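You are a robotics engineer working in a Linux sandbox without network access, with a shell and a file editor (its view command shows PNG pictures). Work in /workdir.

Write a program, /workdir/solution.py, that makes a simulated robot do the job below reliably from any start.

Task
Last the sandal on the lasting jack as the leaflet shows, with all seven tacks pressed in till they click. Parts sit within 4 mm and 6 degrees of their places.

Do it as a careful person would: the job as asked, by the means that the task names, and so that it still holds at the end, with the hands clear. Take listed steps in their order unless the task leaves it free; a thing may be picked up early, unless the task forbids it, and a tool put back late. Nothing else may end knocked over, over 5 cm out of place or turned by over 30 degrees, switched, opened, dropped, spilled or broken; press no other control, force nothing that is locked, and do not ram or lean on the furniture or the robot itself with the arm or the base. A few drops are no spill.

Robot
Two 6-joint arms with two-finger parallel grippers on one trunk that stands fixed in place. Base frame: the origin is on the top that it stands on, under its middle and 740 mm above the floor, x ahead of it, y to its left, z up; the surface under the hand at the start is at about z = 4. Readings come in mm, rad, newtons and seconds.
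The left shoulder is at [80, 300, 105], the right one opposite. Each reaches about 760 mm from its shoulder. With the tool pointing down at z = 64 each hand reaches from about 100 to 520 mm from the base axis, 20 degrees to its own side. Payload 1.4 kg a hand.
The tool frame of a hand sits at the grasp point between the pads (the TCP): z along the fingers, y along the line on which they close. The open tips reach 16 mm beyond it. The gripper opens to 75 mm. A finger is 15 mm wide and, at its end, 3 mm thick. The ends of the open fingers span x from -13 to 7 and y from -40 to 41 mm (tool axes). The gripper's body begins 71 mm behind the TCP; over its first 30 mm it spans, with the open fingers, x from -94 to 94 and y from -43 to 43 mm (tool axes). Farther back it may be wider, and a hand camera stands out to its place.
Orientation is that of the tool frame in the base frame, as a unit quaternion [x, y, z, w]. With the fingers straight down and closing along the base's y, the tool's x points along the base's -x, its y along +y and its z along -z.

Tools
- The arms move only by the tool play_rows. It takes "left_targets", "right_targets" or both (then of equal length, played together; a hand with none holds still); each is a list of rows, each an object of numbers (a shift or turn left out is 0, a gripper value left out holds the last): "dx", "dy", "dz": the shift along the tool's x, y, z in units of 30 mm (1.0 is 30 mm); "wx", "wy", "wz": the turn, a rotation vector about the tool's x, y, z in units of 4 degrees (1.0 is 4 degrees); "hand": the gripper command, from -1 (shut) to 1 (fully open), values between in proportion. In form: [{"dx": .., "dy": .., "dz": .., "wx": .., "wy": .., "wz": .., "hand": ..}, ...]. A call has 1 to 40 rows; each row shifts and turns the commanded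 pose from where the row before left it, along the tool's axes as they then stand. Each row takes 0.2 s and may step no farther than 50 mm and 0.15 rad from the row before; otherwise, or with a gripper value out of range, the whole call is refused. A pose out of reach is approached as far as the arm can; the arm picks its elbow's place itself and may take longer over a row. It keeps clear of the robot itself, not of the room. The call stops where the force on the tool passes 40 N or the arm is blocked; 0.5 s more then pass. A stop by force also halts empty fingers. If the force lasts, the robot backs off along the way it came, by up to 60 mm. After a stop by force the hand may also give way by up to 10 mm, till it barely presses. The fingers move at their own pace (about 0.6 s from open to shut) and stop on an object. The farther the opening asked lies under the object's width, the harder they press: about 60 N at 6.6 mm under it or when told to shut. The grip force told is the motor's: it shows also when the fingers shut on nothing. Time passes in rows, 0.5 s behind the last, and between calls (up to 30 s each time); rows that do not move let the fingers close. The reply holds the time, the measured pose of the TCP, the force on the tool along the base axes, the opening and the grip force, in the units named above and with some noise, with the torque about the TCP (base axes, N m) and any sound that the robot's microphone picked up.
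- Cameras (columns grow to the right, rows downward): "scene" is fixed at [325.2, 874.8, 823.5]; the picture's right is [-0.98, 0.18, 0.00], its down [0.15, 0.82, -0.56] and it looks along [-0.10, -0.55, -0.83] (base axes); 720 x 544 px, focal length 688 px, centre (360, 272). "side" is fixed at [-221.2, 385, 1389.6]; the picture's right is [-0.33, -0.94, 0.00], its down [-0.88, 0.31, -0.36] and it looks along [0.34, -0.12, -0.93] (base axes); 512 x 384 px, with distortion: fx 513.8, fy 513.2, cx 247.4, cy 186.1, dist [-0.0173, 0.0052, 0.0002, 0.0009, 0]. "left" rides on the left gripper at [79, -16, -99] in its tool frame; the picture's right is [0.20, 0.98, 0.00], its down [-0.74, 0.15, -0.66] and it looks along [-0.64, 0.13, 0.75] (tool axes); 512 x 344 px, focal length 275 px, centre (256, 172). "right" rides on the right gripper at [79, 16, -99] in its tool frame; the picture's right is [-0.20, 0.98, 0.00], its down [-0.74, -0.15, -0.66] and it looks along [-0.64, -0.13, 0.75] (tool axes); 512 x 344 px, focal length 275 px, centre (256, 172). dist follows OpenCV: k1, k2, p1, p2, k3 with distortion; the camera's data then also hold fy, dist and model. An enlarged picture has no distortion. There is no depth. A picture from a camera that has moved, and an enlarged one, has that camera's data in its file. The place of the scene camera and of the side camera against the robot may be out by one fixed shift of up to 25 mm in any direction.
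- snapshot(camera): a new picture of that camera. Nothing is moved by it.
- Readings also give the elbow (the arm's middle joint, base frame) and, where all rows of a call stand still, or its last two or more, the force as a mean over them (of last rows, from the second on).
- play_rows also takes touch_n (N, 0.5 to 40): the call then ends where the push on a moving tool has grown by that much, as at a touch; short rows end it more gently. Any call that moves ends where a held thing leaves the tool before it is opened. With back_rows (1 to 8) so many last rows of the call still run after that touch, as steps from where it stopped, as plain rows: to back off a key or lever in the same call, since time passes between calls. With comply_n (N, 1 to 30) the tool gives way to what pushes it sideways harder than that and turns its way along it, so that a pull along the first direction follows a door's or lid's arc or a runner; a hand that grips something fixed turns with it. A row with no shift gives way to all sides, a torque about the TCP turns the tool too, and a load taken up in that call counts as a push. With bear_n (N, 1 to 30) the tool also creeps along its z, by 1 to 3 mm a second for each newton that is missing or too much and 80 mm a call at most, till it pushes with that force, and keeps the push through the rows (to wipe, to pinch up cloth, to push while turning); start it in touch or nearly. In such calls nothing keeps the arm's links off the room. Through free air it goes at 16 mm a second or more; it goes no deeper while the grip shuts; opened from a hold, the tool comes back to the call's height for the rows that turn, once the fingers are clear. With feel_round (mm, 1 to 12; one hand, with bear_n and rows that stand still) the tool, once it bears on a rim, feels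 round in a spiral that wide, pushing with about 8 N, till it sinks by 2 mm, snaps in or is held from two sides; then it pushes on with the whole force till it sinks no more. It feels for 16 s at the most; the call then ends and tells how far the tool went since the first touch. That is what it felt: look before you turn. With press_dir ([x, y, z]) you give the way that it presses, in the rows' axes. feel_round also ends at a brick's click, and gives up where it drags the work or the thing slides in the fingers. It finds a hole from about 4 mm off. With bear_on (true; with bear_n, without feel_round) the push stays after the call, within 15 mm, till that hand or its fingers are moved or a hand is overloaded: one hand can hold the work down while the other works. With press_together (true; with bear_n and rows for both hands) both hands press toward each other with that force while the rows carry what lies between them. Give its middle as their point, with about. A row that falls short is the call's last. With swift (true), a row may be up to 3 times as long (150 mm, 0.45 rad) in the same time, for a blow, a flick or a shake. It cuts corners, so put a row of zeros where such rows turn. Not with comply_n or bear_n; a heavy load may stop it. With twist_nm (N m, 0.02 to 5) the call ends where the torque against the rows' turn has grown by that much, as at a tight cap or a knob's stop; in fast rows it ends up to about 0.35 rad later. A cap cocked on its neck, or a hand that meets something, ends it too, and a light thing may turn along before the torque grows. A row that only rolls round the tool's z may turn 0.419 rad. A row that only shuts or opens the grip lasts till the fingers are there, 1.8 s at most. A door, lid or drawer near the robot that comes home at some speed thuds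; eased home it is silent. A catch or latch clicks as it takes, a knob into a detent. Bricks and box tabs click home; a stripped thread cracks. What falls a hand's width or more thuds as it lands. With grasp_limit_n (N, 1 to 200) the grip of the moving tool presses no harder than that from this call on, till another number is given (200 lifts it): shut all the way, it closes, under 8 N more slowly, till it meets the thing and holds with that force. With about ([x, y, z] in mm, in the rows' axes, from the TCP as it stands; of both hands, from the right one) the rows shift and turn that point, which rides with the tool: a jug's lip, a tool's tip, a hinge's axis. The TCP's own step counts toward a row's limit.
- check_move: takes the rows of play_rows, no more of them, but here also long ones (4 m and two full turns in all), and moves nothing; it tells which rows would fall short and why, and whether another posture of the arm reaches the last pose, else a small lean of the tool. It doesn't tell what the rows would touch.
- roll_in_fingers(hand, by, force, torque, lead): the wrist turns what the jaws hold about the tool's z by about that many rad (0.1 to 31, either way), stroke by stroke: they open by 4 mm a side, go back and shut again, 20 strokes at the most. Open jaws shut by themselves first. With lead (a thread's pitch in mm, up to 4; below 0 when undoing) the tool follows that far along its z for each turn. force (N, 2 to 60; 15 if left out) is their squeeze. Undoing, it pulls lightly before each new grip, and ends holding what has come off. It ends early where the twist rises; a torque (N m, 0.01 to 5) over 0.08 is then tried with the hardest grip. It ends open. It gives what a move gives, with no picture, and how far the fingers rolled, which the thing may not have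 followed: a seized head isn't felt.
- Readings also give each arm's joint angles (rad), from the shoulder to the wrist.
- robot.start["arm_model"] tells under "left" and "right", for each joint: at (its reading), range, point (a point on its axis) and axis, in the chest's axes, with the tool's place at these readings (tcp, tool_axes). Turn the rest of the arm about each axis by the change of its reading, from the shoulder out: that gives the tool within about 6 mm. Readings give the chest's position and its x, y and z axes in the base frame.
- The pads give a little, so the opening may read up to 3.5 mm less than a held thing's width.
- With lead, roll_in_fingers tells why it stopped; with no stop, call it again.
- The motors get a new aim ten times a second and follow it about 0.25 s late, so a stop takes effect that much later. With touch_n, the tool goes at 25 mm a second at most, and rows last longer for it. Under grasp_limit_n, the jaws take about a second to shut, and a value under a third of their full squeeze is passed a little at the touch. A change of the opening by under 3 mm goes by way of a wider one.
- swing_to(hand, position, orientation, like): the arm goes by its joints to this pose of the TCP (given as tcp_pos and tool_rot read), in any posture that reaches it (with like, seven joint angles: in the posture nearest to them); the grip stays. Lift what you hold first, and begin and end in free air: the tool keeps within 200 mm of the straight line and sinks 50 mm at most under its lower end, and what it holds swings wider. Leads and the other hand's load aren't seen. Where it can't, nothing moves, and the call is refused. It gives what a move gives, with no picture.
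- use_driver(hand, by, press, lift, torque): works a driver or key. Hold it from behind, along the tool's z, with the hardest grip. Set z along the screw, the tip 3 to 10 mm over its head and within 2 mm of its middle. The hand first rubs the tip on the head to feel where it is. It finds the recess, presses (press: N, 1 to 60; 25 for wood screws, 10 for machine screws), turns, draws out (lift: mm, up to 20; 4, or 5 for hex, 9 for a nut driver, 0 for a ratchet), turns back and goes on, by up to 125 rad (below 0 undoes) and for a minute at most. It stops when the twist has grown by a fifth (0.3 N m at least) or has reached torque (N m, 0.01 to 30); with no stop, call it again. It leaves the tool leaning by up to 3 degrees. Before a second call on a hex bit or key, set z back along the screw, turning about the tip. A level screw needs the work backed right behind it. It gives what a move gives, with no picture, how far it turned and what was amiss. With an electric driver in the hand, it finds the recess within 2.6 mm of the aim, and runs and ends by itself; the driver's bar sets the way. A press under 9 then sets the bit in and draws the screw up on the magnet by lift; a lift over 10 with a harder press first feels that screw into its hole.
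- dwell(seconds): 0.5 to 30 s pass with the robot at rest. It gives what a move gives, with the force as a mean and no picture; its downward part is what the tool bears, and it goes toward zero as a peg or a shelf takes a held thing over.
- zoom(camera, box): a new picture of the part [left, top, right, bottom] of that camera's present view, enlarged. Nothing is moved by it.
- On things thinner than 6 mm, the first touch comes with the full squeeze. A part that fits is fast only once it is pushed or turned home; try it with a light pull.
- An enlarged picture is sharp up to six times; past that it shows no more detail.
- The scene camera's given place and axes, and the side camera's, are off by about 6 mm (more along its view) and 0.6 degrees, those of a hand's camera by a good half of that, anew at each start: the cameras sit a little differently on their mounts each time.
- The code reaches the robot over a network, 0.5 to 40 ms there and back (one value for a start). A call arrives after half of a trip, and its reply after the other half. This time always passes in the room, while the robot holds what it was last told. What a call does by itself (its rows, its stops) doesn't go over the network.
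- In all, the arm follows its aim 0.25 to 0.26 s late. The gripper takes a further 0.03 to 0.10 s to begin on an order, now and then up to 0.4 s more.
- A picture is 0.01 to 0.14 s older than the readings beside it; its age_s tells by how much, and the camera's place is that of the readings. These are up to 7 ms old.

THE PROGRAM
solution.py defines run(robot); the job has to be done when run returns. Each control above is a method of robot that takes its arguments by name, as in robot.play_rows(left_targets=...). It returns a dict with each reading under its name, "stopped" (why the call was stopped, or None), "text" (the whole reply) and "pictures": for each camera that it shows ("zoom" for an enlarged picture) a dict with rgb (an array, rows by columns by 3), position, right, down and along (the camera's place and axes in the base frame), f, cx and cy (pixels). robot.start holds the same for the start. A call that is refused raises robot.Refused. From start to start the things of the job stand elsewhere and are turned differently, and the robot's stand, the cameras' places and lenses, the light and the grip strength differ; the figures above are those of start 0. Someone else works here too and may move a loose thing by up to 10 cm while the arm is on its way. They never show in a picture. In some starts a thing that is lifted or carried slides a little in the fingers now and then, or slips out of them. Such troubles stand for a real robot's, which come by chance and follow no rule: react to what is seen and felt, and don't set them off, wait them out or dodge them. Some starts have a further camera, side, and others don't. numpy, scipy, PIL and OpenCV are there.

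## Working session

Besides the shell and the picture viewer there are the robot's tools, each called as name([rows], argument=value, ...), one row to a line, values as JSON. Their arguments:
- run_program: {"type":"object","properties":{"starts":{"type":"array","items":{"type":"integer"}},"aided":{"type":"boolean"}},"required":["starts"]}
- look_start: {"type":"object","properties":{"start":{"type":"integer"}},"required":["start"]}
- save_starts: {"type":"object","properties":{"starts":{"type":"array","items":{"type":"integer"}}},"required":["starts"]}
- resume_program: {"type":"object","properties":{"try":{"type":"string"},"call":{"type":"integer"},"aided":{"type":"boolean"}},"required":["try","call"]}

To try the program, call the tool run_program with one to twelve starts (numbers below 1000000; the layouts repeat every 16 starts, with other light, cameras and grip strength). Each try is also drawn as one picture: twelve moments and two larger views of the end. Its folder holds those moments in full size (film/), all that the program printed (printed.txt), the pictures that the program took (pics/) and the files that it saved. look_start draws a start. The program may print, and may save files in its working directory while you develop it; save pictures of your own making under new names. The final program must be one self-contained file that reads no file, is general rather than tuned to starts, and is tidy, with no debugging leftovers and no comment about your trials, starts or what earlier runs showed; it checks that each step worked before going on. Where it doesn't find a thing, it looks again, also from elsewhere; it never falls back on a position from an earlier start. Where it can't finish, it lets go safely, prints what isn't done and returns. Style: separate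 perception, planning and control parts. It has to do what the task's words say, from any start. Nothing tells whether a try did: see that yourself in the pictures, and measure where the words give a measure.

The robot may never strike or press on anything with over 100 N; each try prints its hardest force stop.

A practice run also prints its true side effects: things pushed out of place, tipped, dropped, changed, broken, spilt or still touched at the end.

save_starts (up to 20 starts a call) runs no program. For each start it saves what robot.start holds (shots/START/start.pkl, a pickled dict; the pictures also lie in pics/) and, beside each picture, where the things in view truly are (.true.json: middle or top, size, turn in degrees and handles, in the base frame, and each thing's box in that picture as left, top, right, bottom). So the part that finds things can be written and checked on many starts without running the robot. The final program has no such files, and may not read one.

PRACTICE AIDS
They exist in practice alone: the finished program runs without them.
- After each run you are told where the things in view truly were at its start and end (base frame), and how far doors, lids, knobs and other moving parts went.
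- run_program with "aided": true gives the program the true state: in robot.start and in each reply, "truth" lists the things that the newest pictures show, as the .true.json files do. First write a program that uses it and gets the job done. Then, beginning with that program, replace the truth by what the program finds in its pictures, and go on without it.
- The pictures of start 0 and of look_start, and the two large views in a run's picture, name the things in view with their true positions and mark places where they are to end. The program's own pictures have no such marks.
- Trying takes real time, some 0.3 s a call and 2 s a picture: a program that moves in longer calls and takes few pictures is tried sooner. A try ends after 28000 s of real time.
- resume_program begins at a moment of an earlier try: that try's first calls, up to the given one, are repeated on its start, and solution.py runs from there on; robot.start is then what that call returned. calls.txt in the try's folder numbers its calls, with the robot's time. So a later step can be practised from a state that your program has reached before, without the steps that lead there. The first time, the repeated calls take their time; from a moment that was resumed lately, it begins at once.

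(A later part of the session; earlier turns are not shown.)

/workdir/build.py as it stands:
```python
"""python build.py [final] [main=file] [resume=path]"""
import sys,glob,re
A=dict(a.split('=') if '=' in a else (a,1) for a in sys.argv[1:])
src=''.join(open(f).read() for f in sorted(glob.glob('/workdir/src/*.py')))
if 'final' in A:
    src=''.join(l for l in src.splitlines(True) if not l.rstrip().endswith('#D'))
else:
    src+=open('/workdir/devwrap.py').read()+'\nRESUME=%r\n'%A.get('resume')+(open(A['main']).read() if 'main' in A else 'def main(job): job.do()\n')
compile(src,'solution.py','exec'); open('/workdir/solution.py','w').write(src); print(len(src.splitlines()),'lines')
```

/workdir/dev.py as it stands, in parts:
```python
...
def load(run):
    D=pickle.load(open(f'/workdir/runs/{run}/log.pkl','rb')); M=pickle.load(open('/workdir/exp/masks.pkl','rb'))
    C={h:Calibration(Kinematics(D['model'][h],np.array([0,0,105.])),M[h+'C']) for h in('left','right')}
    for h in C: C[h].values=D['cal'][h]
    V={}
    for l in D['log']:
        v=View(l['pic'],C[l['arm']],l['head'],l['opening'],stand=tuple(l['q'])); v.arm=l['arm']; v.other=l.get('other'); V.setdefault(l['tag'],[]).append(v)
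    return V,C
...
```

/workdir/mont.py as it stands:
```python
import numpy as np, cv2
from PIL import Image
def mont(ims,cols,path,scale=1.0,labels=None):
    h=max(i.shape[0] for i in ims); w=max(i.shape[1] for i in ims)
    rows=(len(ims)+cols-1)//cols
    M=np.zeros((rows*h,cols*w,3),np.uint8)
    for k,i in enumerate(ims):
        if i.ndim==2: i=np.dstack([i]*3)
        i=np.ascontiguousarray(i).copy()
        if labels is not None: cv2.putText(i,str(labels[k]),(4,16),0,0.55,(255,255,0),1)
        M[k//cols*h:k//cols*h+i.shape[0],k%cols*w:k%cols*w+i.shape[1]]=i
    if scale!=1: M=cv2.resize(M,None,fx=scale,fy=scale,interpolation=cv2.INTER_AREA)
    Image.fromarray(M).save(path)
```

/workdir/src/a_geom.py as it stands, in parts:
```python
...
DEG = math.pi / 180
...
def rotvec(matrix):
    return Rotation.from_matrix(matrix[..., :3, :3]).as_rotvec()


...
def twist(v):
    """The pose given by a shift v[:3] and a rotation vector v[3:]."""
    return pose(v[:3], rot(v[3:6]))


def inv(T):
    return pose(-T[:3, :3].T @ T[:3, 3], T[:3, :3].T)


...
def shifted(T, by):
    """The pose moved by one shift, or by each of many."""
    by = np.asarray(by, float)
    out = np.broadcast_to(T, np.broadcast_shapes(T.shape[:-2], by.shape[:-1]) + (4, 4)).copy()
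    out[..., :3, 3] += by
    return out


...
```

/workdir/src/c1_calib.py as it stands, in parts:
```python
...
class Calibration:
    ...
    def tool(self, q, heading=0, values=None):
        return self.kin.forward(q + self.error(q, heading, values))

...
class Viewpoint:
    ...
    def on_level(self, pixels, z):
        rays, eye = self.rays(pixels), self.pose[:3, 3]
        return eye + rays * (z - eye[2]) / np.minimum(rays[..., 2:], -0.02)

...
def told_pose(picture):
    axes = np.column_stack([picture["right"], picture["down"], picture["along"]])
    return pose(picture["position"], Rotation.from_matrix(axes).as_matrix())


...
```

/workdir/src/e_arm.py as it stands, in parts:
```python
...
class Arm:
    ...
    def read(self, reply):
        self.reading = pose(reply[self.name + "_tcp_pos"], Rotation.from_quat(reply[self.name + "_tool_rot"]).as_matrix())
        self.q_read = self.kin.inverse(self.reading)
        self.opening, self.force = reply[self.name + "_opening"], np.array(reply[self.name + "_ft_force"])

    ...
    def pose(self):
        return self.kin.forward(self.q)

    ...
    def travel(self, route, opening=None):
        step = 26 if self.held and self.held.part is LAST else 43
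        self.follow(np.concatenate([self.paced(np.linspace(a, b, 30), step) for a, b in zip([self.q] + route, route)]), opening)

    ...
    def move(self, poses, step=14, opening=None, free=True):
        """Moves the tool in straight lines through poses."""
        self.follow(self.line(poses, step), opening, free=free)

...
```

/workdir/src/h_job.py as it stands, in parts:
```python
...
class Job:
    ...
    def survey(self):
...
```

```bash
cd /workdir && cat src/d2_transfer.py
```

```text
# ======================================================================
# Planning: which hand takes a thing how, and where it changes its hold
# ======================================================================

class Thing:
    def __init__(self, part, T):
        self.part, self.pose, self.placed = part, T, False

    @property
    def middle(self):
        return self.part.middle(self.pose)

    @property
    def lowest(self):
        return apply(self.pose, self.part.corners)[:, 2].min()

    @property
    def cloud(self):
        return apply(self.pose, self.part.cloud)

    @property
    def light(self):
        """Whether a finger may brush it."""
        return not self.placed and self.part is not LAST


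class Scene:
    """What is known of the bench."""

    def __init__(self, arms):
        self.arms, self.jack, self.things = arms, None, []
        self.robot = robot_clouds(arms)

    def thing(self, part):
        return next((t for t in self.things if t.part is part), None)

    def assembly(self):
        """The last with all that is on it, as one shape in the last's frame."""
        last = self.thing(LAST)
        return joined([t.part.mesh.moved(inv(last.pose) @ t.pose) for t in self.things if t.placed])

    def move_assembly(self, T):
        change = T @ inv(self.thing(LAST).pose)
        for thing in self.things:
            if thing.placed:
                thing.pose = change @ thing.pose

    def other(self, arm):
        return self.arms[1 - self.arms.index(arm)]

    def lying(self, without=()):
        held = [arm.held for arm in self.arms]
        return [t for t in self.things if t not in without and t not in held]

    def hard_clouds(self, without=()):
        things = [(t.cloud, 0.4 if t.placed else 2.0) for t in self.lying(without) if not t.light]
        return self.robot + [(apply(self.jack, points), slack) for points, slack in furniture_clouds()] + things

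    def soft_clouds(self, without=()):
        return [(t.cloud, 1.0) for t in self.lying(without) if t.light]

    def around(self, arm, without=()):
        """All that this arm must keep clear of on its way."""
        other = self.other(arm)
        clouds = arm_clouds(other, other.q, other.opening)
        if other.held and other.held not in without:
            clouds.append((other.held.cloud, 1.0))
        if self.jack is None:
            unknown = box([0, 1], [-700, 700], [0, 500]).moved(pose([490, 0, 0], rot(Y * 30 * DEG)))
            return Obstacles(clouds + self.robot + [(unknown.surface(25), 10.0)], floor=100.0)
        return Obstacles(clouds + self.hard_clouds(without) + self.soft_clouds(without))


@functools.lru_cache(None)
def part_obstacles(part):
    return Obstacles([(part.cloud, 0.0)], floor=-1e4)


@functools.lru_cache(None)
def usable_grasps(part):
    """The grasps in which the closing fingers meet only what they are to hold, centred on it and with its true width."""
    grasps = []
    for grasp in part.grasps:
        x, y, z = apply(inv(grasp.pose), part.cloud).T
        rear, front, inner = (np.interp(-z, -FINGER_SECTIONS[:, 0], FINGER_SECTIONS[:, k]) for k in (1, 2, 3))
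        between = (z < FINGERTIP) & (x > rear) & (x < front) & (np.abs(y) < grasp.width / 2 + 14)
        if between.any():
            low, high = (y + inner)[between].min(), (y - inner)[between].max()
            if high - low < min(grasp.width * 1.3 + 4, OPEN - 10):
                extra = min(abs(high - low - grasp.width) * 0.1, 0.6)
                grasps.append(grasp._replace(pose=grasp.pose @ pose(Y * (low + high) / 2), width=high - low, cost=grasp.cost + extra))
    return grasps


def rough_costs(arm, poses, grasps, floor=0.0):
    """For each pose of a part and each grasp: a cost from the joints' ranges and the floor alone, or infinity."""
    tools = poses[..., None, :, :] @ np.array([g.pose for g in grasps])
    tips = tip_height(tools, np.array([g.width + 8 for g in grasps])) + [2.5 * g.touching for g in grasps]
    body = (tools[..., 2, :3] @ arm.balls[:, :3].T + tools[..., 2, 3:] - arm.balls[:, 3]).min(-1) - 3
    costs, free = np.full(tips.shape, np.inf), np.minimum(tips, body) > floor
    margin = arm.margin(arm.kin.inverse(tools[free]))
    costs[free] = np.where(margin > LEAST_MARGIN, 4 * np.maximum(0.3 - margin, 0), np.inf)
    return costs


Work = collections.namedtuple("Work", "arm grasp way direction opening cost")
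Work.__doc__ = """How a hand works at a site.

The held part goes along the way (poses, from free air to where it rests); the empty hand comes in
along the direction, or leaves against it, with this opening.
"""
BACKINGS = np.array([0, 4, 9, 16, 28, 45.0])


class Site:
    """Where a part lies or is to go: the ways there, of which the least number of poses must be passed."""

    def __init__(self, part, ways, hard, soft=None, least=None, spares=(24, 12), grasps=None):
        self.part, self.ways, self.hard, self.soft, self.spares = part, ways, hard, soft, spares
        self.least = least or len(ways[0])
        self.grasps = usable_grasps(part) if grasps is None else grasps
        self.known, self.rough = {}, {}

    def rough_costs(self, arm, grasps):
        ends = np.array([[way[0], way[self.least - 1]] for way in self.ways])
        return rough_costs(arm, ends, grasps, self.hard.floor).max(1)

    def bounds(self, arm):
        """For each of the grasps, the least that it can cost."""
        if arm not in self.rough:
            self.rough[arm] = self.rough_costs(arm, self.grasps)
        return self.rough[arm].min(0)

    def best(self, arm, k):
        if (arm, k) not in self.known:
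            self.bounds(arm)
            self.known[arm, k] = self.work(arm, self.grasps[k], self.rough[arm][:, k])
        return self.known[arm, k]

    def all(self, arms):
        works = [self.best(arm, k) for arm in arms for k in np.flatnonzero(np.isfinite(self.bounds(arm)))]
        return sorted(filter(None, works), key=lambda work: work.cost + work.grasp.cost)

    def work(self, arm, grasp, rough=None):
        """The cheapest way to work here with one grasp, or None."""
        rough = self.rough_costs(arm, [grasp])[:, 0] if rough is None else rough
        best = None
        for k in np.argsort(rough, kind="stable"):
            if rough[k] >= (best.cost - 0.3 if best else np.inf):
                break
            found = self.along(arm, grasp, self.ways[k], rough[k])
            best = found if found and (not best or found.cost < best.cost) else best
        return best

    def along(self, arm, grasp, way, cost):
        tools = shifted(way @ grasp.pose, -2.5 * grasp.touching * way[:, :3, :3] @ grasp.approach)
        q = arm.kin.inverse(tools)
        count = np.cumprod(arm.margin(q) > LEAST_MARGIN).sum()
        if count < self.least:
            return None
        count = np.cumprod(posture_room(arm, q[:count], grasp.width, self.hard) > 0).sum()
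        for n in range(count, self.least - 1, -1):
            found = self.way_in(arm, grasp, way[n - 1], tools[n - 1])
            if found:
                short = 0.02 * np.linalg.norm(way[n - 1, :3, 3] - way[-1, :3, 3])
                return Work(arm, grasp, way[:n], found[1], found[2], cost + short + found[0])
        return None

    def way_in(self, arm, grasp, T, tool):
        """The cost, direction and opening with which the empty hand best gets to the tool pose."""
        directions, best = [T[:3, :3] @ grasp.approach], None
        directions += [d for d in (tool[:3, 2], -Z) if np.dot(d, directions[0]) < 0.99 and np.dot(d, tool[:3, 2]) > 0.3]
        for (k, direction), spare in itertools.product(enumerate(directions), self.spares):
            opening = min(OPEN, grasp.width + spare)
            cost = 0.1 * k + 0.5 * (spare < self.spares[0])
            if best and best[0] <= cost:
                continue
            tools = shifted(tool, -BACKINGS[:, None] * direction)
            q = arm.kin.inverse(tools)
            if arm.margin(q).min() < LEAST_MARGIN:
                continue
            own = part_obstacles(self.part).hand_room(inv(T) @ tools, opening, arm.balls).min()
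            room = posture_room(arm, q, opening, self.hard) if own > 0.8 else [-1]
            if min(room) < 0 or room[-1] < 5:
                continue
            cost += 0.3 * max(3.5 - own, 0) + 0.15 * max(3 - min(room), 0)
            if self.soft:
                brush = min(self.soft.hand_room(tools, opening, arm.balls).min(), self.soft.finger_room(tool, grasp.width))
                cost += 0.3 * max(2.5 - brush, 0) + 4 * (brush < -0.5) + max(-brush, 0) * 0.5
            if not best or cost < best[0]:
                best = cost, direction, opening
        return best


def lifted(T, heights):
    return shifted(T, np.outer(heights, Z))


def pick_site(scene, thing, grasps=None):
    part, lowest = thing.part, thing.lowest
    floor = lowest if part.radius < 60 or lowest < 6 else 0.0
    hard, soft = ([(points[points[:, 2] > floor + 2.5], slack) for points, slack in clouds]
                  for clouds in (scene.hard_clouds([thing]), scene.soft_clouds([thing])))
    hard, soft = Obstacles(hard, floor - 0.01), Obstacles(soft, -1e4)
    ways = [lifted(thing.pose, (45, 25, 10, 0))]
    if not thing.placed and scrapes(part, lifted(thing.pose, np.arange(10, 55, 5)), hard):
        aside = [shifted(thing.pose, [70 * d + 40 * Z, 50 * d + 10 * Z, 20 * d + 6 * Z, 0 * Z]) for d in compass(12)]
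        ways = [w for w in aside if not scrapes(part, [blend(a, b, s) for a, b in zip(w[:2], w[1:]) for s in (0, 0.3, 0.6, 1)], hard)] or ways
    return Site(part, [way @ turn for way in ways for turn in part.turns], hard, soft, grasps=grasps)


def scrapes(part, poses, obstacles, room=-1.5):
    return obstacles.ball_room(carried(np.array(poses), part.cloud[::4]), 0.0).min() < room


def goal_site(scene, thing, place, grasps=None):
    """The ways onto the jack or the last for a thing whose place is given in the last's frame."""
    part = thing.part
    last = scene.jack @ LAST_ON_JACK if part is LAST else scene.thing(LAST).pose
    hard, least = Obstacles(scene.hard_clouds([thing])), None
    if part in (VAMP, BAND):
        stops, ways, least = np.array([250, 236, 222, 211, 204, 196, 185, 172, 160, 150, 140]), [], 4
        for lift in (2.5, 5.7):
            way = np.array([pose([x, 0, TAB_TOP + lift + np.interp(x, [210, 236], [0, 2.5])]) for x in stops])
            clear = part_obstacles(LAST).ball_room(carried(way, part.cloud[::3]), 0.0).min(1)
            ways.append(way[:np.cumprod((clear > 1.7) & (stops >= place[0, 3])).sum()])
    elif part is HEEL:
        ways = [shifted(place, [(-32, 0, 9), (-18, 0, 5), (-6, 0, 3), (0, 0, 0)])]
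    else:
        ways = [lifted(place, {LAST: (52, 30, 15, 0), INSOLE_PART: (32, 14, 5.2), SHANK_PART: (28, 12, 0), TACK: (34, 16, 0)}[part])]
    spares = (22, 10) if part in (LAST, INSOLE_PART, HEEL) else (12, 7)
    return Site(part, [last @ way @ turn for way in ways for turn in part.turns], hard, None, least, spares, grasps)


def plan_direct(arms, source, goal):
    """The cheapest grasp that works at both sites: (cost, the work at the source, the work at the goal), or None."""
    own = np.array([g.cost for g in source.grasps])
    bounds = np.array([source.bounds(arm) + goal.bounds(arm) + own + arm.parked * 0.2 for arm in arms])
    best = None
    for a, k in zip(*np.unravel_index(np.argsort(bounds, None), bounds.shape)):
        if bounds[a, k] >= (best[0] - 0.4 if best else np.inf):
            break
        take = source.best(arms[a], k)
        put = take and goal.best(arms[a], k)
        if put and (not best or take.cost + put.cost + own[k] < best[0]):
            best = take.cost + put.cost + own[k], take, put
    return best


def free_spots(scene, thing, count=7):
    """Places on the bench with room for the thing and for fingers around it, and a cost for each."""
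    mounted = apply(scene.jack @ LAST_ON_JACK, LAST.sketch)
    points = np.concatenate([p for p, _ in scene.hard_clouds([thing]) + scene.soft_clouds([thing])] + [mounted])
    tree = cKDTree(points[points[:, 2] < 150][::2, :2], balanced_tree=False)
    grid = apply(scene.jack, [(x, y, 0) for x in range(-280, 340, 12) for y in range(-230, 250, 12)]) * [1, 1, 0]
    room = tree.query(grid[:, :2])[0]
    spare = np.minimum(room, thing.part.radius + 55) - 0.8 * thing.part.radius
    edge = -np.abs(apply(inv(scene.jack), grid)[:, 0] - 20).clip(min=250) + 250
    score, spots = spare + edge - np.linalg.norm(grid - [260, 0, 0], axis=1) * 0.04 - 200 * (grid[:, 0] < 110), []
    while len(spots) < count and score.max() > -10:
        k = score.argmax()
        if spare[k] > 8:
            spots.append((grid[k], max(50 - spare[k], 0) * 0.03))
        score[np.linalg.norm(grid - grid[k], axis=1) < 70] = -np.inf
    return spots


def costs_of(works, poses):
    """For each pose of the part and each work's arm and grasp: a rough cost, with what the work itself costs."""
    costs = np.zeros((len(poses), len(works)))
    for arm in {work.arm for work in works}:
        own = [k for k, work in enumerate(works) if work.arm is arm]
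        costs[:, own] = rough_costs(arm, poses, [works[k].grasp for k in own], -0.01)
    return costs + [work.cost + work.grasp.cost for work in works]


def plan_relay(scene, thing, holds, finals):
    """Where to lay the thing down for a new hold: (cost, the first hold, the work of laying it down), or None.

    With no final holds given, any free place will do.
    """
    part, spots = thing.part, free_spots(scene, thing)
    rests = part.rests[:1] if part in (LAST, TACK) else part.rests[:3]
    choices = [(pose(spot, rot(Z * yaw * DEG)) @ rest, cost) for spot, cost in spots for rest in rests for yaw in range(0, 360, 20)]
    if not choices:
        return None
    poses, extra = np.array([c[0] for c in choices]), np.array([c[1] for c in choices])
    first, second = costs_of(holds, poses), costs_of(finals, poses) if finals else np.zeros((len(poses), 1))
    total = first.min(1) + second.min(1) + extra
    hard, soft = Obstacles(scene.hard_clouds([thing]), -0.01), Obstacles(scene.soft_clouds([thing]), -1e4)
    best = None

    def cheapest(site, works, costs):
        for k in np.argsort(costs)[:4]:
            found = np.isfinite(costs[k]) and site.work(works[k].arm, works[k].grasp)
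            if found:
                return works[k].cost + works[k].grasp.cost + found.cost, works[k], found
        return None

    for n in np.argsort(total)[:70]:
        if total[n] >= (best[0] - 0.8 if best else np.inf):
            break
        if part.radius > 60 and any(scrapes(part, lifted(poses[n], [4]), near, 3.5) for near in (hard, soft)):
            continue
        site = Site(part, [lifted(poses[n], (45, 25, 10, 0))], hard, soft)
        again = cheapest(site, finals, second[n]) if finals else (0,)
        down = again and cheapest(site, holds, first[n])
        if down and (not best or down[0] + again[0] + extra[n] < best[0]):
            best = down[0] + again[0] + extra[n], down[1], down[2]
    return best


def handover_site(scene, part, T, giver, q, grasp, fixed):
    clouds = arm_clouds(giver, q, grasp.width + 12)
    return Site(part, [T[None]], Obstacles(fixed + clouds), spares=(22, 12))


def plan_handover(scene, thing, holds, finals):
    """Where to hold the thing up for the other hand: (cost, the first hold, the thing's pose), or None."""
    part, rng = thing.part, np.random.default_rng(scene.arms[0].stand)
    turns = Rotation.random(1500, random_state=rng).as_matrix()
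    middles = rng.uniform([250, -70, 210], [400, 70, 330], (len(turns), 3))
    poses = np.array([pose(middle - R @ part.centre, R) for middle, R in zip(middles, turns)])
    first, second = costs_of(holds, poses), costs_of(finals, poses)
    pairs = []
    for a, b in itertools.product(range(len(holds)), range(len(finals))):
        costs = first[:, a] + second[:, b]
        if holds[a].arm is not finals[b].arm and np.isfinite(costs.min()):
            pairs.append((costs.min(), a, b, costs))

    @functools.lru_cache(None)
    def giving(a):
        return Obstacles(hand_clouds(holds[a].arm, holds[a].grasp.pose, holds[a].grasp.width + 12), -1e4)

    fixed = scene.hard_clouds([thing])
    around = Obstacles(fixed + scene.soft_clouds([thing]))
    for _, a, b, costs in sorted(pairs, key=lambda pair: pair[0])[:600]:
        hold, final = holds[a], finals[b]
        if giving(a).hand_room(final.grasp.pose[None], final.grasp.width + 12, final.arm.balls)[0] < 2:
            continue
        for n in np.argsort(costs)[:3]:
            tool = poses[n] @ hold.grasp.pose
            q = hold.arm.kin.inverse(np.array([tool, shifted(tool, -40 * tool[:3, 2])]))
            if not np.isfinite(costs[n]) or hold.arm.margin(q).min() < LEAST_MARGIN:
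                continue
            if posture_room(hold.arm, q, hold.grasp.width, around, apply(inv(hold.grasp.pose), part.sketch)).min() < 15:
                continue
            if handover_site(scene, part, poses[n], hold.arm, q[0], hold.grasp, fixed).work(final.arm, final.grasp):
                return costs[n], hold, poses[n]
    return None


def thinned(works, count=36):
    """The cheapest works, and an even choice of the others."""
    return works if len(works) <= count else works[:8] + works[8::math.ceil((len(works) - 8) / (count - 8))]


def plan_change_of_hold(scene, thing, holds, goal):
    """How to get from one of the holds to one that works at the goal: (cost, hold, work of laying down or pose to hold up)."""
    holds, finals = thinned(holds), thinned(goal.all(scene.arms))
    if not holds or not finals:
        return None
    relay = plan_relay(scene, thing, holds, finals)
    if relay and relay[0] < 7 or thing.part in (TACK, SHANK_PART):
        return relay
    handover = plan_handover(scene, thing, holds, finals)
    return handover if handover and (not relay or handover[0] + 3 < relay[0]) else relay


def plan_view(scene, arms, middle, radius, earlier=()):
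    """An arm and a posture from which its camera sees a place well, and from another side than in earlier views."""
    rng, count, choices = np.random.default_rng(sum(arm.stand for arm in arms)), 1500, []
    sight = Obstacles([(points[np.linalg.norm(points - middle, axis=1) > radius + 6], 0) for points, _ in scene.hard_clouds()], -1e4)

    def frames(z, y):
        x = unit(np.cross(y, z))
        return np.stack([x, np.cross(z, x), z], -1)

    for arm in arms:
        outward = unit(rng.normal(size=(count, 3)) * [0.55, 0.55, 0] + Z)
        aim = unit(np.c_[rng.uniform(-0.3, 0.3, count), rng.uniform(-0.36, -0.28, count), np.ones(count)])
        distance = 170 + 1.4 * radius + rng.uniform(0, 150, count)
        cameras = shifted(np.eye(4), middle + outward * distance[:, None])
        cameras[:, :3, :3] = frames(-outward, rng.normal(size=(count, 3))) @ np.swapaxes(frames(aim, Y), 1, 2)
        q = arm.kin.inverse(cameras @ inv(arm.calibration.mount()))
        cost = joint_span(q, arm.q) / 500 + distance / 200 + 3 * (1 - outward[:, 2]) + arm.parked * 0.7
        for view in earlier:
            cost += 4 * np.maximum(0.6 - np.linalg.norm(outward - unit(view.pose[:3, 3] - middle), axis=1), 0)
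        good = np.flatnonzero(arm.margin(q) > 0.12)
        good = good[np.argsort(cost[good])[:120]]
        rays = middle + outward[good, None] * np.arange(10, 170, 7)[:, None]
        cost[good] += 3 * (sight.ball_room(rays, 0.0).min(1) < min(radius / 2 + 4, 15))
        choices += [(cost[k], arm, q[k]) for k in good]
    around = Obstacles(scene.hard_clouds() + scene.soft_clouds())
    for _, arm, q in sorted(choices, key=lambda choice: choice[0]):
        if posture_room(arm, q[None], OPEN, around)[0] > 14:
            return arm, q
    return None
```

```bash
cd /workdir && cat src/e_arm.py src/h_job.py exp/m1.py dev.py truth.py
```

```text
# ======================================================================
# Control: one arm with its gripper and its camera
# ======================================================================

class Trouble(Exception):
    """A step did not go as planned."""


def eased(length):
    """The shares of a way at which its rows end; the length is given in longest rows."""
    for count in itertools.count(1):
        k = np.arange(count)
        pace = np.minimum(np.minimum((k + 1) / 2.2, ((count - k) / 3.6) ** 1.6), 1)
        if pace.sum() >= length:
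            return np.cumsum(pace) / pace.sum()


class Arm:
    """Poses and joint angles are the true ones, by the calibration, unless they are called readings."""

    STIFFNESS = np.array([80, 80, 80, 10, 10, 10.0])        # N m / rad
    FRICTION, STICTION = 0.0052, 0.009                      # rad by which a joint trails, and may stick
    PARK = np.array([-0.5, 0.1, 1.4, 1.0, 1.57, 0])

    def __init__(self, robot, name):
        self.robot, self.name = robot, name
        self.kin = Kinematics(robot.start["arm_model"][name], np.round(np.array(robot.start["chest position"]) / 5) * 5)
        self.heading, self.bias, self.stand, self.held, self.in_hand = np.zeros(6), np.zeros(6), 0, None, None
        self.lens, self.mounts, self.sounds = robot.start["pictures"][name], [], []
        self.read(robot.start)
        self.command, self.parked = self.kin.forward(self.q_read), False
        self.calibration = Calibration(self.kin, inv(self.reading) @ told_pose(self.lens))
        self.balls = hand_balls(np.sign(self.calibration.told_mount[1, 3]))

    def read(self, reply):
        self.reading = pose(reply[self.name + "_tcp_pos"], Rotation.from_quat(reply[self.name + "_tool_rot"]).as_matrix())
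        self.q_read = self.kin.inverse(self.reading)
        self.opening, self.force = reply[self.name + "_opening"], np.array(reply[self.name + "_ft_force"])

    @property
    def q(self):
        return self.q_read + self.calibration.error(self.q_read, self.heading)

    @property
    def pose(self):
        return self.kin.forward(self.q)

    @property
    def camera(self):
        return self.pose @ self.calibration.mount()

    def margin(self, q):
        return self.kin.margin(q - self.calibration.values[:6])

    def hold(self, thing, in_hand=None):
        self.held, self.in_hand = thing, in_hand
        if thing:
            thing.pose = self.pose @ in_hand

    def give(self, q, force, point):
        """By how much the joints' commands must lead for a force (N) on the world at a point of the tool."""
        points, axes, tool = self.kin.joint_lines(q)
        return np.cross(axes, apply(tool, point) - points) @ force / 1000 / self.STIFFNESS

    def carrying(self, q):
        if not self.held or self.held.part is not LAST:
            return 0
        return self.give(q, LAST_WEIGHT * Z, apply(self.in_hand, LAST_BALANCE))

    def play(self, commands, opening=None):
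        """Plays commanded poses as rows."""
        rows = []
        for T in commands:
            step = inv(self.command) @ T
            values = np.r_[step[:3, 3] / 30, rotvec(step) / (4 * DEG)]
            rows.append(dict(zip(("dx", "dy", "dz", "wx", "wy", "wz"), map(float, values))))
            self.command = T
        if opening is not None:
            rows[0]["hand"] = float(np.clip(2 * opening / OPEN - 1, -1, 1))
        self.stand, self.parked = self.stand + 1, False
        for first in range(0, len(rows), 40):
            reply = self.robot.play_rows(**{self.name + "_targets": rows[first:first + 40]})
            self.read(reply)
            self.sounds += [line for line in reply["text"].splitlines() if "sound" in line or "click" in line]
            if reply["stopped"]:
                self.command = self.kin.forward(self.q_read)
                raise Trouble(f"the {self.name} arm was stopped: {reply['stopped']}")

    def follow(self, path, opening=None, press=None, free=True):
        """Goes through postures, one a row. Each joint's command leads by what its friction and its load take.

        press adds a lead for each row. Only a free arm learns from where it comes to rest.
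        """
        q, heading, commands = self.q, self.heading, []
        lead = self.kin.inverse(self.command) - self.q_read - self.carrying(q) - self.bias
        lead = np.clip(lead, -self.STICTION, self.STICTION)
        for k, target in enumerate(path):
            way = np.sign(target - q) * (np.abs(target - q) > 0.0005)
            lead = np.where(way == 0, lead, way * np.maximum(way * lead, self.FRICTION))
            q, heading = np.where(way == 0, q, target), np.where(way == 0, heading, way)
            reading = q - self.calibration.error(q, heading)
            commands.append(reading + lead + self.bias + self.carrying(q) + (0 if press is None else press[k]))
        before = self.q_read if len(path) < 3 else reading - 0.01 * heading
        self.heading = self.heading if len(path) < 3 else heading
        try:
            self.play(self.kin.forward(np.array(commands)), opening)
        finally:
            self.heading = np.clip(self.heading + (self.q_read - before) / self.calibration.PLAY[0], -1, 1)
            if self.held:
                self.held.pose = self.pose @ self.in_hand
        if free:
            lead = commands[-1] - self.q_read - self.carrying(q)
            self.bias = np.clip(self.bias, lead - self.STICTION, lead + self.STICTION).clip(-0.06, 0.06)

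    def paced(self, postures, step):
        """Rows along a fine chain of postures that start and end gently."""
        if np.isnan(postures).any() or self.margin(postures[1:]).min() < min(self.margin(postures[0]), 0) - 0.01:
            raise Trouble(f"the {self.name} arm cannot reach that far")
        tools = self.kin.forward(postures)
        gaps = np.array([gap(a, b) for a, b in zip(tools, tools[1:])])
        run = np.r_[0, np.cumsum(np.max(gaps / [step, min(0.125, step / 180)], 1) + 1e-9)]
        marks = eased(run[-1]) * run[-1]
        return np.column_stack([np.interp(marks, run, joint) for joint in postures.T])

    def travel(self, route, opening=None):
        step = 26 if self.held and self.held.part is LAST else 43
        self.follow(np.concatenate([self.paced(np.linspace(a, b, 30), step) for a, b in zip([self.q] + route, route)]), opening)

    def line(self, poses, step):
        poses = [self.pose] + list(poses)
        fine = [blend(a, b, share) for a, b in zip(poses, poses[1:]) for share in np.arange(6) / 6] + poses[-1:]
        return self.paced(self.kin.inverse(np.array(fine)), step)

    def move(self, poses, step=14, opening=None, free=True):
        """Moves the tool in straight lines through poses."""
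        self.follow(self.line(poses, step), opening, free=free)

    def settle(self, T, point=(0, 0, 8), within=0.5, tries=3):
        """Nudges the arm till a point of the tool is where the pose T puts it."""
        for _ in range(tries):
            q, now = self.q, self.pose
            miss = apply(T, point) - apply(now, point)
            if gap(T, now)[1] > 0.7 * DEG:
                target = self.kin.inverse(T)
            elif np.linalg.norm(miss) > within:
                points, axes, _ = self.kin.joint_lines(q)
                levers = np.cross(axes, apply(now, point) - points)[:3]
                turns = np.linalg.solve(levers.T, miss)
                target = q + np.r_[turns * (np.abs(turns) * np.linalg.norm(levers, axis=1) > within / 2), 0, 0, 0]
            else:
                break
            self.follow([target] if np.linalg.norm(miss) < 3 else self.paced(np.array([q, target]), 8))

    def grip(self, opening):
        self.play([self.command], opening)

    def look(self, points=None, border=6.0):
        """A picture, enlarged so that it just holds these points with a border (mm) around them."""
        width, height = self.lens["rgb"].shape[1::-1]
        span = width
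        if points is not None:
            seen = apply(inv(self.camera), points)
            depth = np.maximum(seen[:, 2:], 30)
            pixels = self.lens["f"] * seen[:, :2] / depth + [self.lens["cx"], self.lens["cy"]]
            margin = self.lens["f"] * border / depth
            low, high = np.maximum((pixels - margin).min(0), 0), np.minimum((pixels + margin).max(0), [width, height])
            span = max(((high - low) * [1, width / height]).max(), width / 6)
        if span > 0.85 * width:
            picture = self.robot.snapshot(camera=self.name)["pictures"][self.name]
        else:
            size = np.array([span, span * height / width])
            corner = np.clip((low + high - size) / 2, 0, [width, height] - size)
            picture = self.robot.zoom(camera=self.name, box=[float(v) for v in np.r_[corner, corner + size]])["pictures"]["zoom"]
        self.mounts.append(inv(self.reading) @ told_pose(picture))
        view = View(picture, self.calibration, self.heading, self.opening, (self.name, self.stand), self.load)
        keep_view(self, view)  #D
        return view

    @property
    def load(self):
        return (self.held.part.mesh, self.in_hand) if self.held else None

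    def viewpoint(self, tool):
        return Viewpoint(self.lens, tool, self.calibration.mount(), self.opening, self.load)


# ======================================================================
# The job
# ======================================================================

SURVEY = {"left": [(0.22, -0.25, 1.81, 1.37, 1.15, 0.24), (0.47, -0.21, 1.64, 1.14, 0.95, 1.48), (0.49, 0.06, 1.76, 0.82, 1.03, 1.55),
                   (0.69, 0.43, 1.12, 1.17, 0.94, 1.37), (0.82, 0.06, 1.45, 1.41, 1.42, 1.76), (0.91, 0.01, 1.64, 1.12, 2.12, -1.0),
                   (0.89, -0.52, 2.07, 1.07, 2.08, -1.6), (1.01, 0.09, 1.66, 1.33, 2.24, -1.75)],
          "right": [(0.55, 0.39, 1.16, 1.36, 1.0, 0.4), (0.56, -0.44, 1.81, 1.34, 1.18, 0.81), (0.27, -0.41, 2.15, 0.96, 0.96, 1.76),
                    (0.18, 0.01, 1.53, 1.36, 0.84, 1.66), (0.79, 0.53, 1.02, 1.45, 0.97, 1.18), (1.02, -0.07, 1.84, 1.42, 2.29, -0.94),
                    (0.97, 0.3, 1.35, 0.98, 2.23, -1.72), (1.03, -0.41, 1.74, 1.31, 2.1, -1.69)]}


class Job:
    def __init__(self, robot):
        self.robot = robot
        self.arms = [Arm(robot, "left"), Arm(robot, "right")]
        self.scene = Scene(self.arms)
        self.views = []

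    def go(self, arm, q, opening=None):
        other = self.scene.other(arm)
        if not other.parked and not other.held and q is not Arm.PARK:
            self.park(other)
        load = apply(arm.in_hand, arm.held.part.sketch) if arm.held else None
        if arm.margin(q) < 0:
            raise Trouble(f"the {arm.name} arm cannot reach that far")
        route = plan_route(arm, q, max(arm.opening, opening or 0), self.scene.around(arm), load)
        if route is None:
            raise Trouble(f"the {arm.name} arm finds no free route")
        arm.travel(route, opening)

    def park(self, arm):
        self.go(arm, Arm.PARK)
        arm.parked = True

    def survey(self):
        for arm in self.arms:
            arm.move([shifted(arm.pose, 70 * Z)], 30)
        for arm in self.arms:
            for q in SURVEY[arm.name]:
                self.go(arm, np.array(q))
                self.views.append(arm.look())
            mounts = np.array(arm.mounts)
            arm.calibration.told_mount = pose(mounts[:, :3, 3].mean(0), Rotation.from_matrix(mounts[:, :3, :3]).mean().as_matrix())
        for view in self.views:
            view.update()
        support = calibrate(self.views)
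        say("calibration", support, [a.calibration.values / Calibration.SIGMA for a in self.arms])  #D
def main(job):
    job.survey()
    pickle.dump(_STATE['truth0'],open('truth.pkl','wb'))
import pickle,sys,time,os
import numpy as np
from mont import mont
import glob
_src=''.join(open(f).read() for f in sorted(glob.glob('/workdir/src/*.py'))); open('/tmp/all_%d.py'%os.getuid(),'w').write(_src); exec(compile(_src,'/tmp/all_%d.py'%os.getuid(),'exec'))
np.set_printoptions(suppress=True,precision=2,linewidth=170)
def load(run):
    D=pickle.load(open(f'/workdir/runs/{run}/log.pkl','rb')); M=pickle.load(open('/workdir/exp/masks.pkl','rb'))
    C={h:Calibration(Kinematics(D['model'][h],np.array([0,0,105.])),M[h+'C']) for h in('left','right')}
    for h in C: C[h].values=D['cal'][h]
    V={}
    for l in D['log']:
        v=View(l['pic'],C[l['arm']],l['head'],l['opening'],stand=tuple(l['q'])); v.arm=l['arm']; v.other=l.get('other'); V.setdefault(l['tag'],[]).append(v)
    return V,C
def ortho(v,T,xr,yr,sc=4,step=10,gamma=0.7):
    """plane z=0 of frame T; x to the right, y up"""
    xs=np.arange(xr[0],xr[1],1/sc); ys=np.arange(yr[1],yr[0],-1/sc)
    G=np.stack(list(np.meshgrid(xs,ys))+[np.zeros((len(ys),len(xs)))],-1)
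    p=v.project(apply(T,G)).astype(np.float32)
    im=cv2.remap(v.rgb,p[...,0],p[...,1],cv2.INTER_CUBIC); im=(255*(im/255.)**gamma).astype(np.uint8)
    o=im.copy()
    for x in range(int(np.ceil(xr[0]/step))*step,int(xr[1])+1,step):
        u=int(round((x-xr[0])*sc)); cv2.line(o,(u,0),(u,len(ys)),(255,255,0) if x==0 else (255,255,255),1)
        if x%(2*step)==0: cv2.putText(im,str(x),(u+1,len(ys)-3),0,0.35,(255,255,0),1); cv2.putText(o,str(x),(u+1,len(ys)-3),0,0.35,(255,255,0),1)
    for y in range(int(np.ceil(yr[0]/step))*step,int(yr[1])+1,step):
        u=int(round((yr[1]-y)*sc)); cv2.line(o,(0,u),(len(xs),u),(255,255,0) if y==0 else (255,255,255),1)
        if y%(2*step)==0: cv2.putText(im,str(y),(1,u-2),0,0.35,(255,255,0),1); cv2.putText(o,str(y),(1,u-2),0,0.35,(255,255,0),1)
    return cv2.addWeighted(im,0.7,o,0.3,0)
def plane(o,x,y): return pose(o,np.column_stack([x,y,np.cross(x,y)]))

def overlay(v,items,up=1,gamma=0.8,crop=None):
    im=(255*(v.rgb/255.)**gamma).astype(np.uint8)
    if up!=1: im=cv2.resize(im,None,fx=up,fy=up,interpolation=cv2.INTER_CUBIC)
    cols=[(255,0,255),(0,255,255),(255,255,0),(255,128,0),(0,0,255),(255,255,255)]; P=[]
    for k,(m,T) in enumerate(items):
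        o=Outline(m,T,v,spacing=4/up)
        for p in np.round((o.pixels+0.5)*up-0.5).astype(int): im[p[1],p[0]]=cols[k%6]; im[min(p[1]+1,len(im)-1),p[0]]=cols[k%6]; P.append(p)
    return im
def tri(views,pix):
    return nearest_point(np.array([v.pose[:3,3] for v in views]),np.array([v.rays(p) for v,p in zip(views,pix)]))
def shapefit(build,P,scenes,levels=(4,3,2,1.3,0.9,0.6,0.45),psig=3.0,sig=None,posesig=(5,5,5,.1,.1,.1),keep=None,slip=(0.5,0.1),reg=None,verbose=True,spacing=4,minpx=2.0):
    """scenes: list of [T, views, (builder override)]; P dict of params (arrays ok). returns P, poses, slips"""
    keys=list(P); shp={k:np.shape(P[k]) for k in keys}
    x=np.concatenate([np.ravel(P[k]).astype(float) for k in keys]); x0=x.copy()
    ps=np.concatenate([np.full(np.size(P[k]),1.0)*np.ravel((sig or {}).get(k,psig)) for k in keys])
    def un(x):
        o={};i=0
        for k in keys:
            n=int(np.prod(shp[k])); o[k]=x[i:i+n].reshape(shp[k]) if shp[k] else x[i]; i+=n
        return o
    Ts=[s[0].copy() for s in scenes]; T0=[t.copy() for t in Ts]
    VV=[(si,v) for si,s in enumerate(scenes) for v in s[1]]
    st=list(dict.fromkeys((si,v.stand) for si,v in VV)); slips=np.zeros((len(st),6))
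    n=len(x); N=n+6*len(Ts)+6*len(st)
    for level in levels:
        found=[]; xs=x.copy(); memo={}
        for si,v in VV:
            ar=getattr(v,'args',())
            if ar not in memo: m0=build(un(x),*ar); memo[ar]=m0,np.array([(build(un(x+0.01*np.eye(n)[i]),*ar).points-m0.points)/0.01 for i in range(n)])
            m0,D=memo[ar]
            k=st.index((si,v.stand)); T=Ts[si]@twist(slips[k])
            o=Outline(m0,T,v,scenes[si][2] if len(scenes[si])>2 else (),spacing=spacing)
            if keep:
                kk=keep(o,v)
                for a in('ends','share','rim','pixels','normals','depth','points'): setattr(o,a,getattr(o,a)[kk])
            if len(o.points)<5: continue
            px=max(level*v.f/np.median(o.depth),minpx)
            found.append((si,v,k,o,px,D[:,o.ends[:,0]]*(1-o.share)+D[:,o.ends[:,1]]*o.share)+o.profiles(v,px*1.3))
        for narrow in (.55,.45,.38,.32):
            H=np.zeros((N,N)); g=np.zeros(N); good=cnt=0; ms=[]
            for si,v,k,o,px,Dp,where,strength in found:
                tc=inv(v.pose)@Ts[si]@twist(slips[k]); pts=o.points+np.einsum('i,ipk->pk',x-xs,Dp); c=apply(tc,pts); flat=c[:,:2]/c[:,2:]
                moved=((v.f*flat+v.centre-o.pixels)*o.normals).sum(1)
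                miss,w,best=pull_to_edges(where,strength,moved,narrow*px)
                push=v.f/c[:,2:]*np.c_[o.normals,-(o.normals*flat).sum(1)]@tc[:3,:3]
                J=np.zeros((len(c),N)); J[:,:n]=np.einsum('pk,ipk->pi',push,Dp); J6=np.c_[push,np.cross(pts,push)]
                J[:,n+6*si:n+6*si+6]=J6; j=n+6*len(Ts)+6*k; J[:,j:j+6]=J6
                ms+=list((miss*c[:,2]/v.f)[w>0.6]); w=w/(narrow*px*1.5)**2; H+=(J.T*w)@J; g+=(J.T*w)@miss; good+=np.minimum(best*2,1).sum(); cnt+=len(c)
            pw=np.r_[1/ps**2,np.tile(1/np.array(posesig)**2,len(Ts)),np.tile(1/np.array([slip[0]+.3]*3+[slip[1]*DEG]*3)**2,len(st))]
            pr=np.r_[x-x0,np.concatenate([np.r_[(inv(a)@b)[:3,3],rotvec(inv(a)@b)] for a,b in zip(T0,Ts)]),slips.ravel()]
            H+=np.diag(pw); g+=pw*pr
            if reg:
                r0=reg(un(x)); Jr=np.array([(reg(un(x+0.01*np.eye(n)[i]))-r0)/0.01 for i in range(n)]).T; H[:n,:n]+=Jr.T@Jr; g[:n]+=Jr.T@r0
            d=-np.linalg.solve(H,g); x=x+d[:n]
            for i in range(len(Ts)): Ts[i]=Ts[i]@twist(d[n+6*i:n+6*i+6])
            slips+=d[n+6*len(Ts):].reshape(-1,6)
    sd=un(np.sqrt(np.diag(np.linalg.inv(H)))[:n]); P=un(x)
    if verbose:
        print('support %.2f rms %.3f slips'%(good/cnt,np.std(ms)),slips[:,:3].std(0))
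        print('; '.join(f'{k}={np.round(P[k],2).tolist()}'+('?' if np.max(sd[k])>0.4 else '') for k in keys))
        for T in Ts: print('pose',T[:3,3],Rotation.from_matrix(T[:3,:3]).as_euler('xyz',degrees=True))
    return P,Ts,{(si,id(v)):Ts[si]@twist(slips[st.index((si,v.stand))]) for si,v in VV}

def perview(m,T,vs,tries=(([0,0,0],1.5),([0,0,0],3),([0,0,0],6)),sigma=(4,4,4,.02,.02,.02)):
    sc=[]
    for v in vs:
        f=max([fit_shape(m,T@twist(np.r_[d,0,0,0]),[v],r,sigma=sigma,anchor=T) for d,r in tries],key=lambda f:f.support)
        print(round(f.support,2),(inv(T)@f.pose)[:3,3],end='; '); sc.append([f.pose,[v]])
    print(); return sc
def showP(P): print('; '.join(f'{k}={np.round(P[k],2).tolist()}' for k in P))
def gam(v): return (255*(v.rgb/255.)**0.75).astype(np.uint8)
import json,glob
def truth(s):
    T={}
    best=[]
    for f in glob.glob(f'shots/{s}/pics/000_*.true.json'):
        t=json.load(open(f))['things']
        if len(t)>len(best): best=t
    return best
if __name__=='__main__':
  for s in range(16):
    print('--',s)
    for t in truth(s):
        if t['name'] in('left slotted sole','padded heel pin','pegged heel'): continue
        print('  ',t['name'][:12],[int(x) for x in t['centre']],'y',int(t['yaw']),'t',t['tilt'],[int(x) for x in t['foot_top_z']], *[ (k,v) for k,v in t.items() if k not in('name','centre','yaw','tilt','foot_top_z','box','size')], end=';' if 'tack' in t['name'] else '\n')
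    print()
```

View /workdir/start0/pics/000_scene.png

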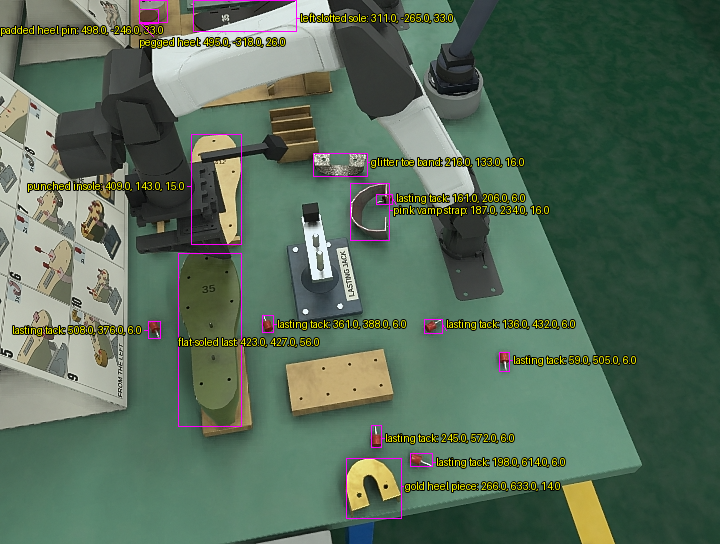

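```bash
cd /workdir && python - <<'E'
import re
s=open('src/h_job.py').read()
s=s.replace("arm.move([shifted(arm.pose, 70 * Z)], 30)","arm.travel([arm.q - [0, 0.27, 0, 0, 0, 0]])")
open('src/h_job.py','w').write(s)
s=open('dev.py').read()
s+='''
def say(*a): print(*a)
def keep_view(*a): pass
def draw(*a): pass
def checkpoint(*a): pass
def dpose(A, B):
    D = inv(A) @ B
    return '%s %s' % (np.round(D[:3, 3], 1), np.round(rotvec(D) / DEG, 1))
class Fake:
    class Refused(Exception): pass
    def __init__(s,n):
        s.start=pickle.load(open(f'/workdir/shots/{n}/start.pkl','rb')); s.r=dict(s.start); s.calls=0; s.rows=0
        s.T={h:pose(s.start[h+'_tcp_pos'],Rotation.from_quat(s.start[h+'_tool_rot']).as_matrix()) for h in('left','right')}
        s.M={h:inv(s.T[h])@told_pose(s.start['pictures'][h]) for h in s.T}
    def play_rows(s,**kw):
        s.calls+=1
        for h in s.T:
            for r in kw.get(h+'_targets',[]):
                v=np.array([r[k] for k in("dx","dy","dz","wx","wy","wz")])*([30]*3+[4*DEG]*3); s.rows+=1
                assert np.linalg.norm(v[:3])<50 and np.linalg.norm(v[3:])<0.15,v
                s.T[h]=s.T[h]@twist(v)
                if 'hand' in r: s.r[h+'_opening']=(r['hand']+1)*37.5
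            s.r[h+'_tcp_pos']=s.T[h][:3,3]; s.r[h+'_tool_rot']=Rotation.from_matrix(s.T[h][:3,:3]).as_quat()
        s.r['stopped']=None; s.r['text']=''
        return s.r
    def snapshot(s,camera):
        s.calls+=1; C=s.T[camera]@s.M[camera]
        return dict(pictures={camera:dict(s.start['pictures'][camera],position=C[:3,3],right=C[:3,0],down=C[:3,1],along=C[:3,2])})
    def zoom(s,camera,box): return dict(pictures={'zoom':s.snapshot(camera)['pictures'][camera]})
'''
open('dev.py','w').write(s)
E
python - <<'E'
from dev import *
import dev
dev.calibrate=lambda v:0
t=time.time()
r=Fake(5); j=Job(r); print(j.arms[0].kin.low,j.arms[0].kin.high); j.survey(); print(r.calls,r.rows,time.time()-t)
for v in j.views: print(v.stand,v.tool[:3,3],v.pose[:3,3],v.on_level([[256,120]],0))
E
```

```text
[-2.58 -1.54  0.54 -1.54  0.18 -2.06] [3.02 2.06 3.05 1.54 2.96 2.06]
calibration 0 [array([0., 0., 0., 0., 0., 0., 0., 0., 0., 0., 0., 0., 0.]), array([0., 0., 0., 0., 0., 0., 0., 0., 0., 0., 0., 0., 0.])]
36 215 1.1608648300170898
('left', 2) [240.87 178.08 198.14] [151.65 208.61 284.78] [[370.31  98.87   0.  ]]
('left', 3) [263.35  45.85 301.8 ] [204.98  68.39 413.53] [[391.56 -80.45   0.  ]]
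('left', 4) [337.27  10.79 192.18] [287.27  17.96 309.85] [[400.37 -48.13   0.  ]]
('left', 5) [312.75 -84.57 239.26] [268.68 -55.32 355.87] [[ 362.94 -187.58    0.  ]]
('left', 6) [237.12   9.64 218.43] [197.84 -35.34 331.7 ] [[285.75  43.64   0.  ]]
('left', 7) [349.77 118.78 218.62] [290.24 191.68 305.45] [[509.49   7.24   0.  ]]
('left', 8) [299.05 195.46 227.81] [268.77 266.62 329.87] [[409.88  81.62   0.  ]]
('left', 9) [342.94 105.05 207.05] [339.42 112.34 334.84] [[392.84 118.57   0.  ]]
('right', 3) [320.45 -14.73 205.88] [252.66 -75.15 297.46] [[405.32 123.32   0.  ]]
('right', 4) [ 178.11 -115.85  242.44] [  88.94 -141.14  332.11] [[345.97 -17.14   0.  ]]
('right', 5) [ 270.28 -106.87  199.23] [ 245.91 -110.13  325.84] [[311.9  -51.36   0.  ]]
('right', 6) [ 340.13 -104.12  274.26] [ 334.66 -114.75  402.68] [[354.24 -19.31   0.  ]]
('right', 7) [254.47  79.62 207.77] [224.55  63.11 332.13] [[262.32 136.88   0.  ]]
('right', 8) [ 290.61 -184.02  205.05] [ 240.45 -217.88  318.94] [[ 399.57 -173.76    0.  ]]
('right', 9) [423.79 -13.31 244.55] [388.37 -70.4  354.63] [[552.    75.58   0.  ]]
('right', 10) [ 284.   -159.81  293.29] [ 266.94 -227.55  401.71] [[388.05 -18.58   0.  ]]
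```

```bash
cd /workdir && python build.py main=exp/m1.py && ls runs | tail -3 && du -sh runs
```

```text
1914 lines
010_start6
010_start7
010_start8
193M	runs
```

run_program(starts=[2], aided=true)

```text
start 2: the program ran to its end; ended at 55 s after 36 calls; force stops 0; side effects: none; picture: runs/011_start2/film.png
truly, at the start (base frame, mm): flat-soled last middle [423.0, 127.0, 56.0], turned -90.0 degrees; punched insole middle [413.0, -143.0, 15.0], turned -90.0 degrees; short shank middle [499.0, -163.0, 1.0], turned -156.0 degrees; pink vamp strap middle [367.0, 88.0, 17.0], turned 22.0 degrees; glitter toe band middle [125.0, -108.0, 16.0], turned 66.0 degrees; gold heel piece middle [145.0, 32.0, 14.0], turned -105.0 degrees; lasting tack middle [346.0, -87.0, 6.0], turned 18.0 degrees; lasting tack middle [210.0, -99.0, 6.0], turned 26.0 degrees; lasting tack middle [181.0, 302.0, 6.0], turned -167.0 degrees; lasting tack middle [510.0, 169.0, 6.0], turned -107.0 degrees; lasting tack middle [518.0, -29.0, 6.0], turned 117.0 degrees; lasting tack middle [189.0, 106.0, 6.0], turned 90.0 degrees; lasting tack middle [332.0, 315.0, 6.0], turned -172.0 degrees; jewel stud middle [438.0, -394.0, 22.0], turned 0.0 degrees; bent shank middle [258.0, -372.0, 35.0], turned 0.0 degrees; tall silver strap middle [470.0, -462.0, 34.0], turned 0.0 degrees
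truly, at the end (base frame, mm): flat-soled last middle [423.0, 127.0, 56.0], turned -90.0 degrees; punched insole middle [413.0, -143.0, 15.0], turned -90.0 degrees; short shank middle [499.0, -163.0, 1.0], turned -156.0 degrees; pink vamp strap middle [367.0, 88.0, 17.0], turned 22.0 degrees; glitter toe band middle [125.0, -108.0, 16.0], turned 66.0 degrees; gold heel piece middle [145.0, 32.0, 14.0], turned -105.0 degrees; lasting tack middle [346.0, -87.0, 6.0], turned 18.0 degrees; lasting tack middle [210.0, -99.0, 6.0], turned 26.0 degrees; lasting tack middle [181.0, 302.0, 6.0], turned -167.0 degrees; lasting tack middle [510.0, 169.0, 6.0], turned -107.0 degrees; lasting tack middle [518.0, -29.0, 6.0], turned 117.0 degrees; lasting tack middle [189.0, 106.0, 6.0], turned 90.0 degrees; lasting tack middle [332.0, 315.0, 6.0], turned -172.0 degrees; green hose plug middle [538.0, 610.0, 8.0], turned -90.0 degrees; bent shank middle [258.0, -372.0, 35.0], turned 0.0 degrees; jewel stud middle [438.0, -394.0, 22.0], turned 0.0 degrees
```

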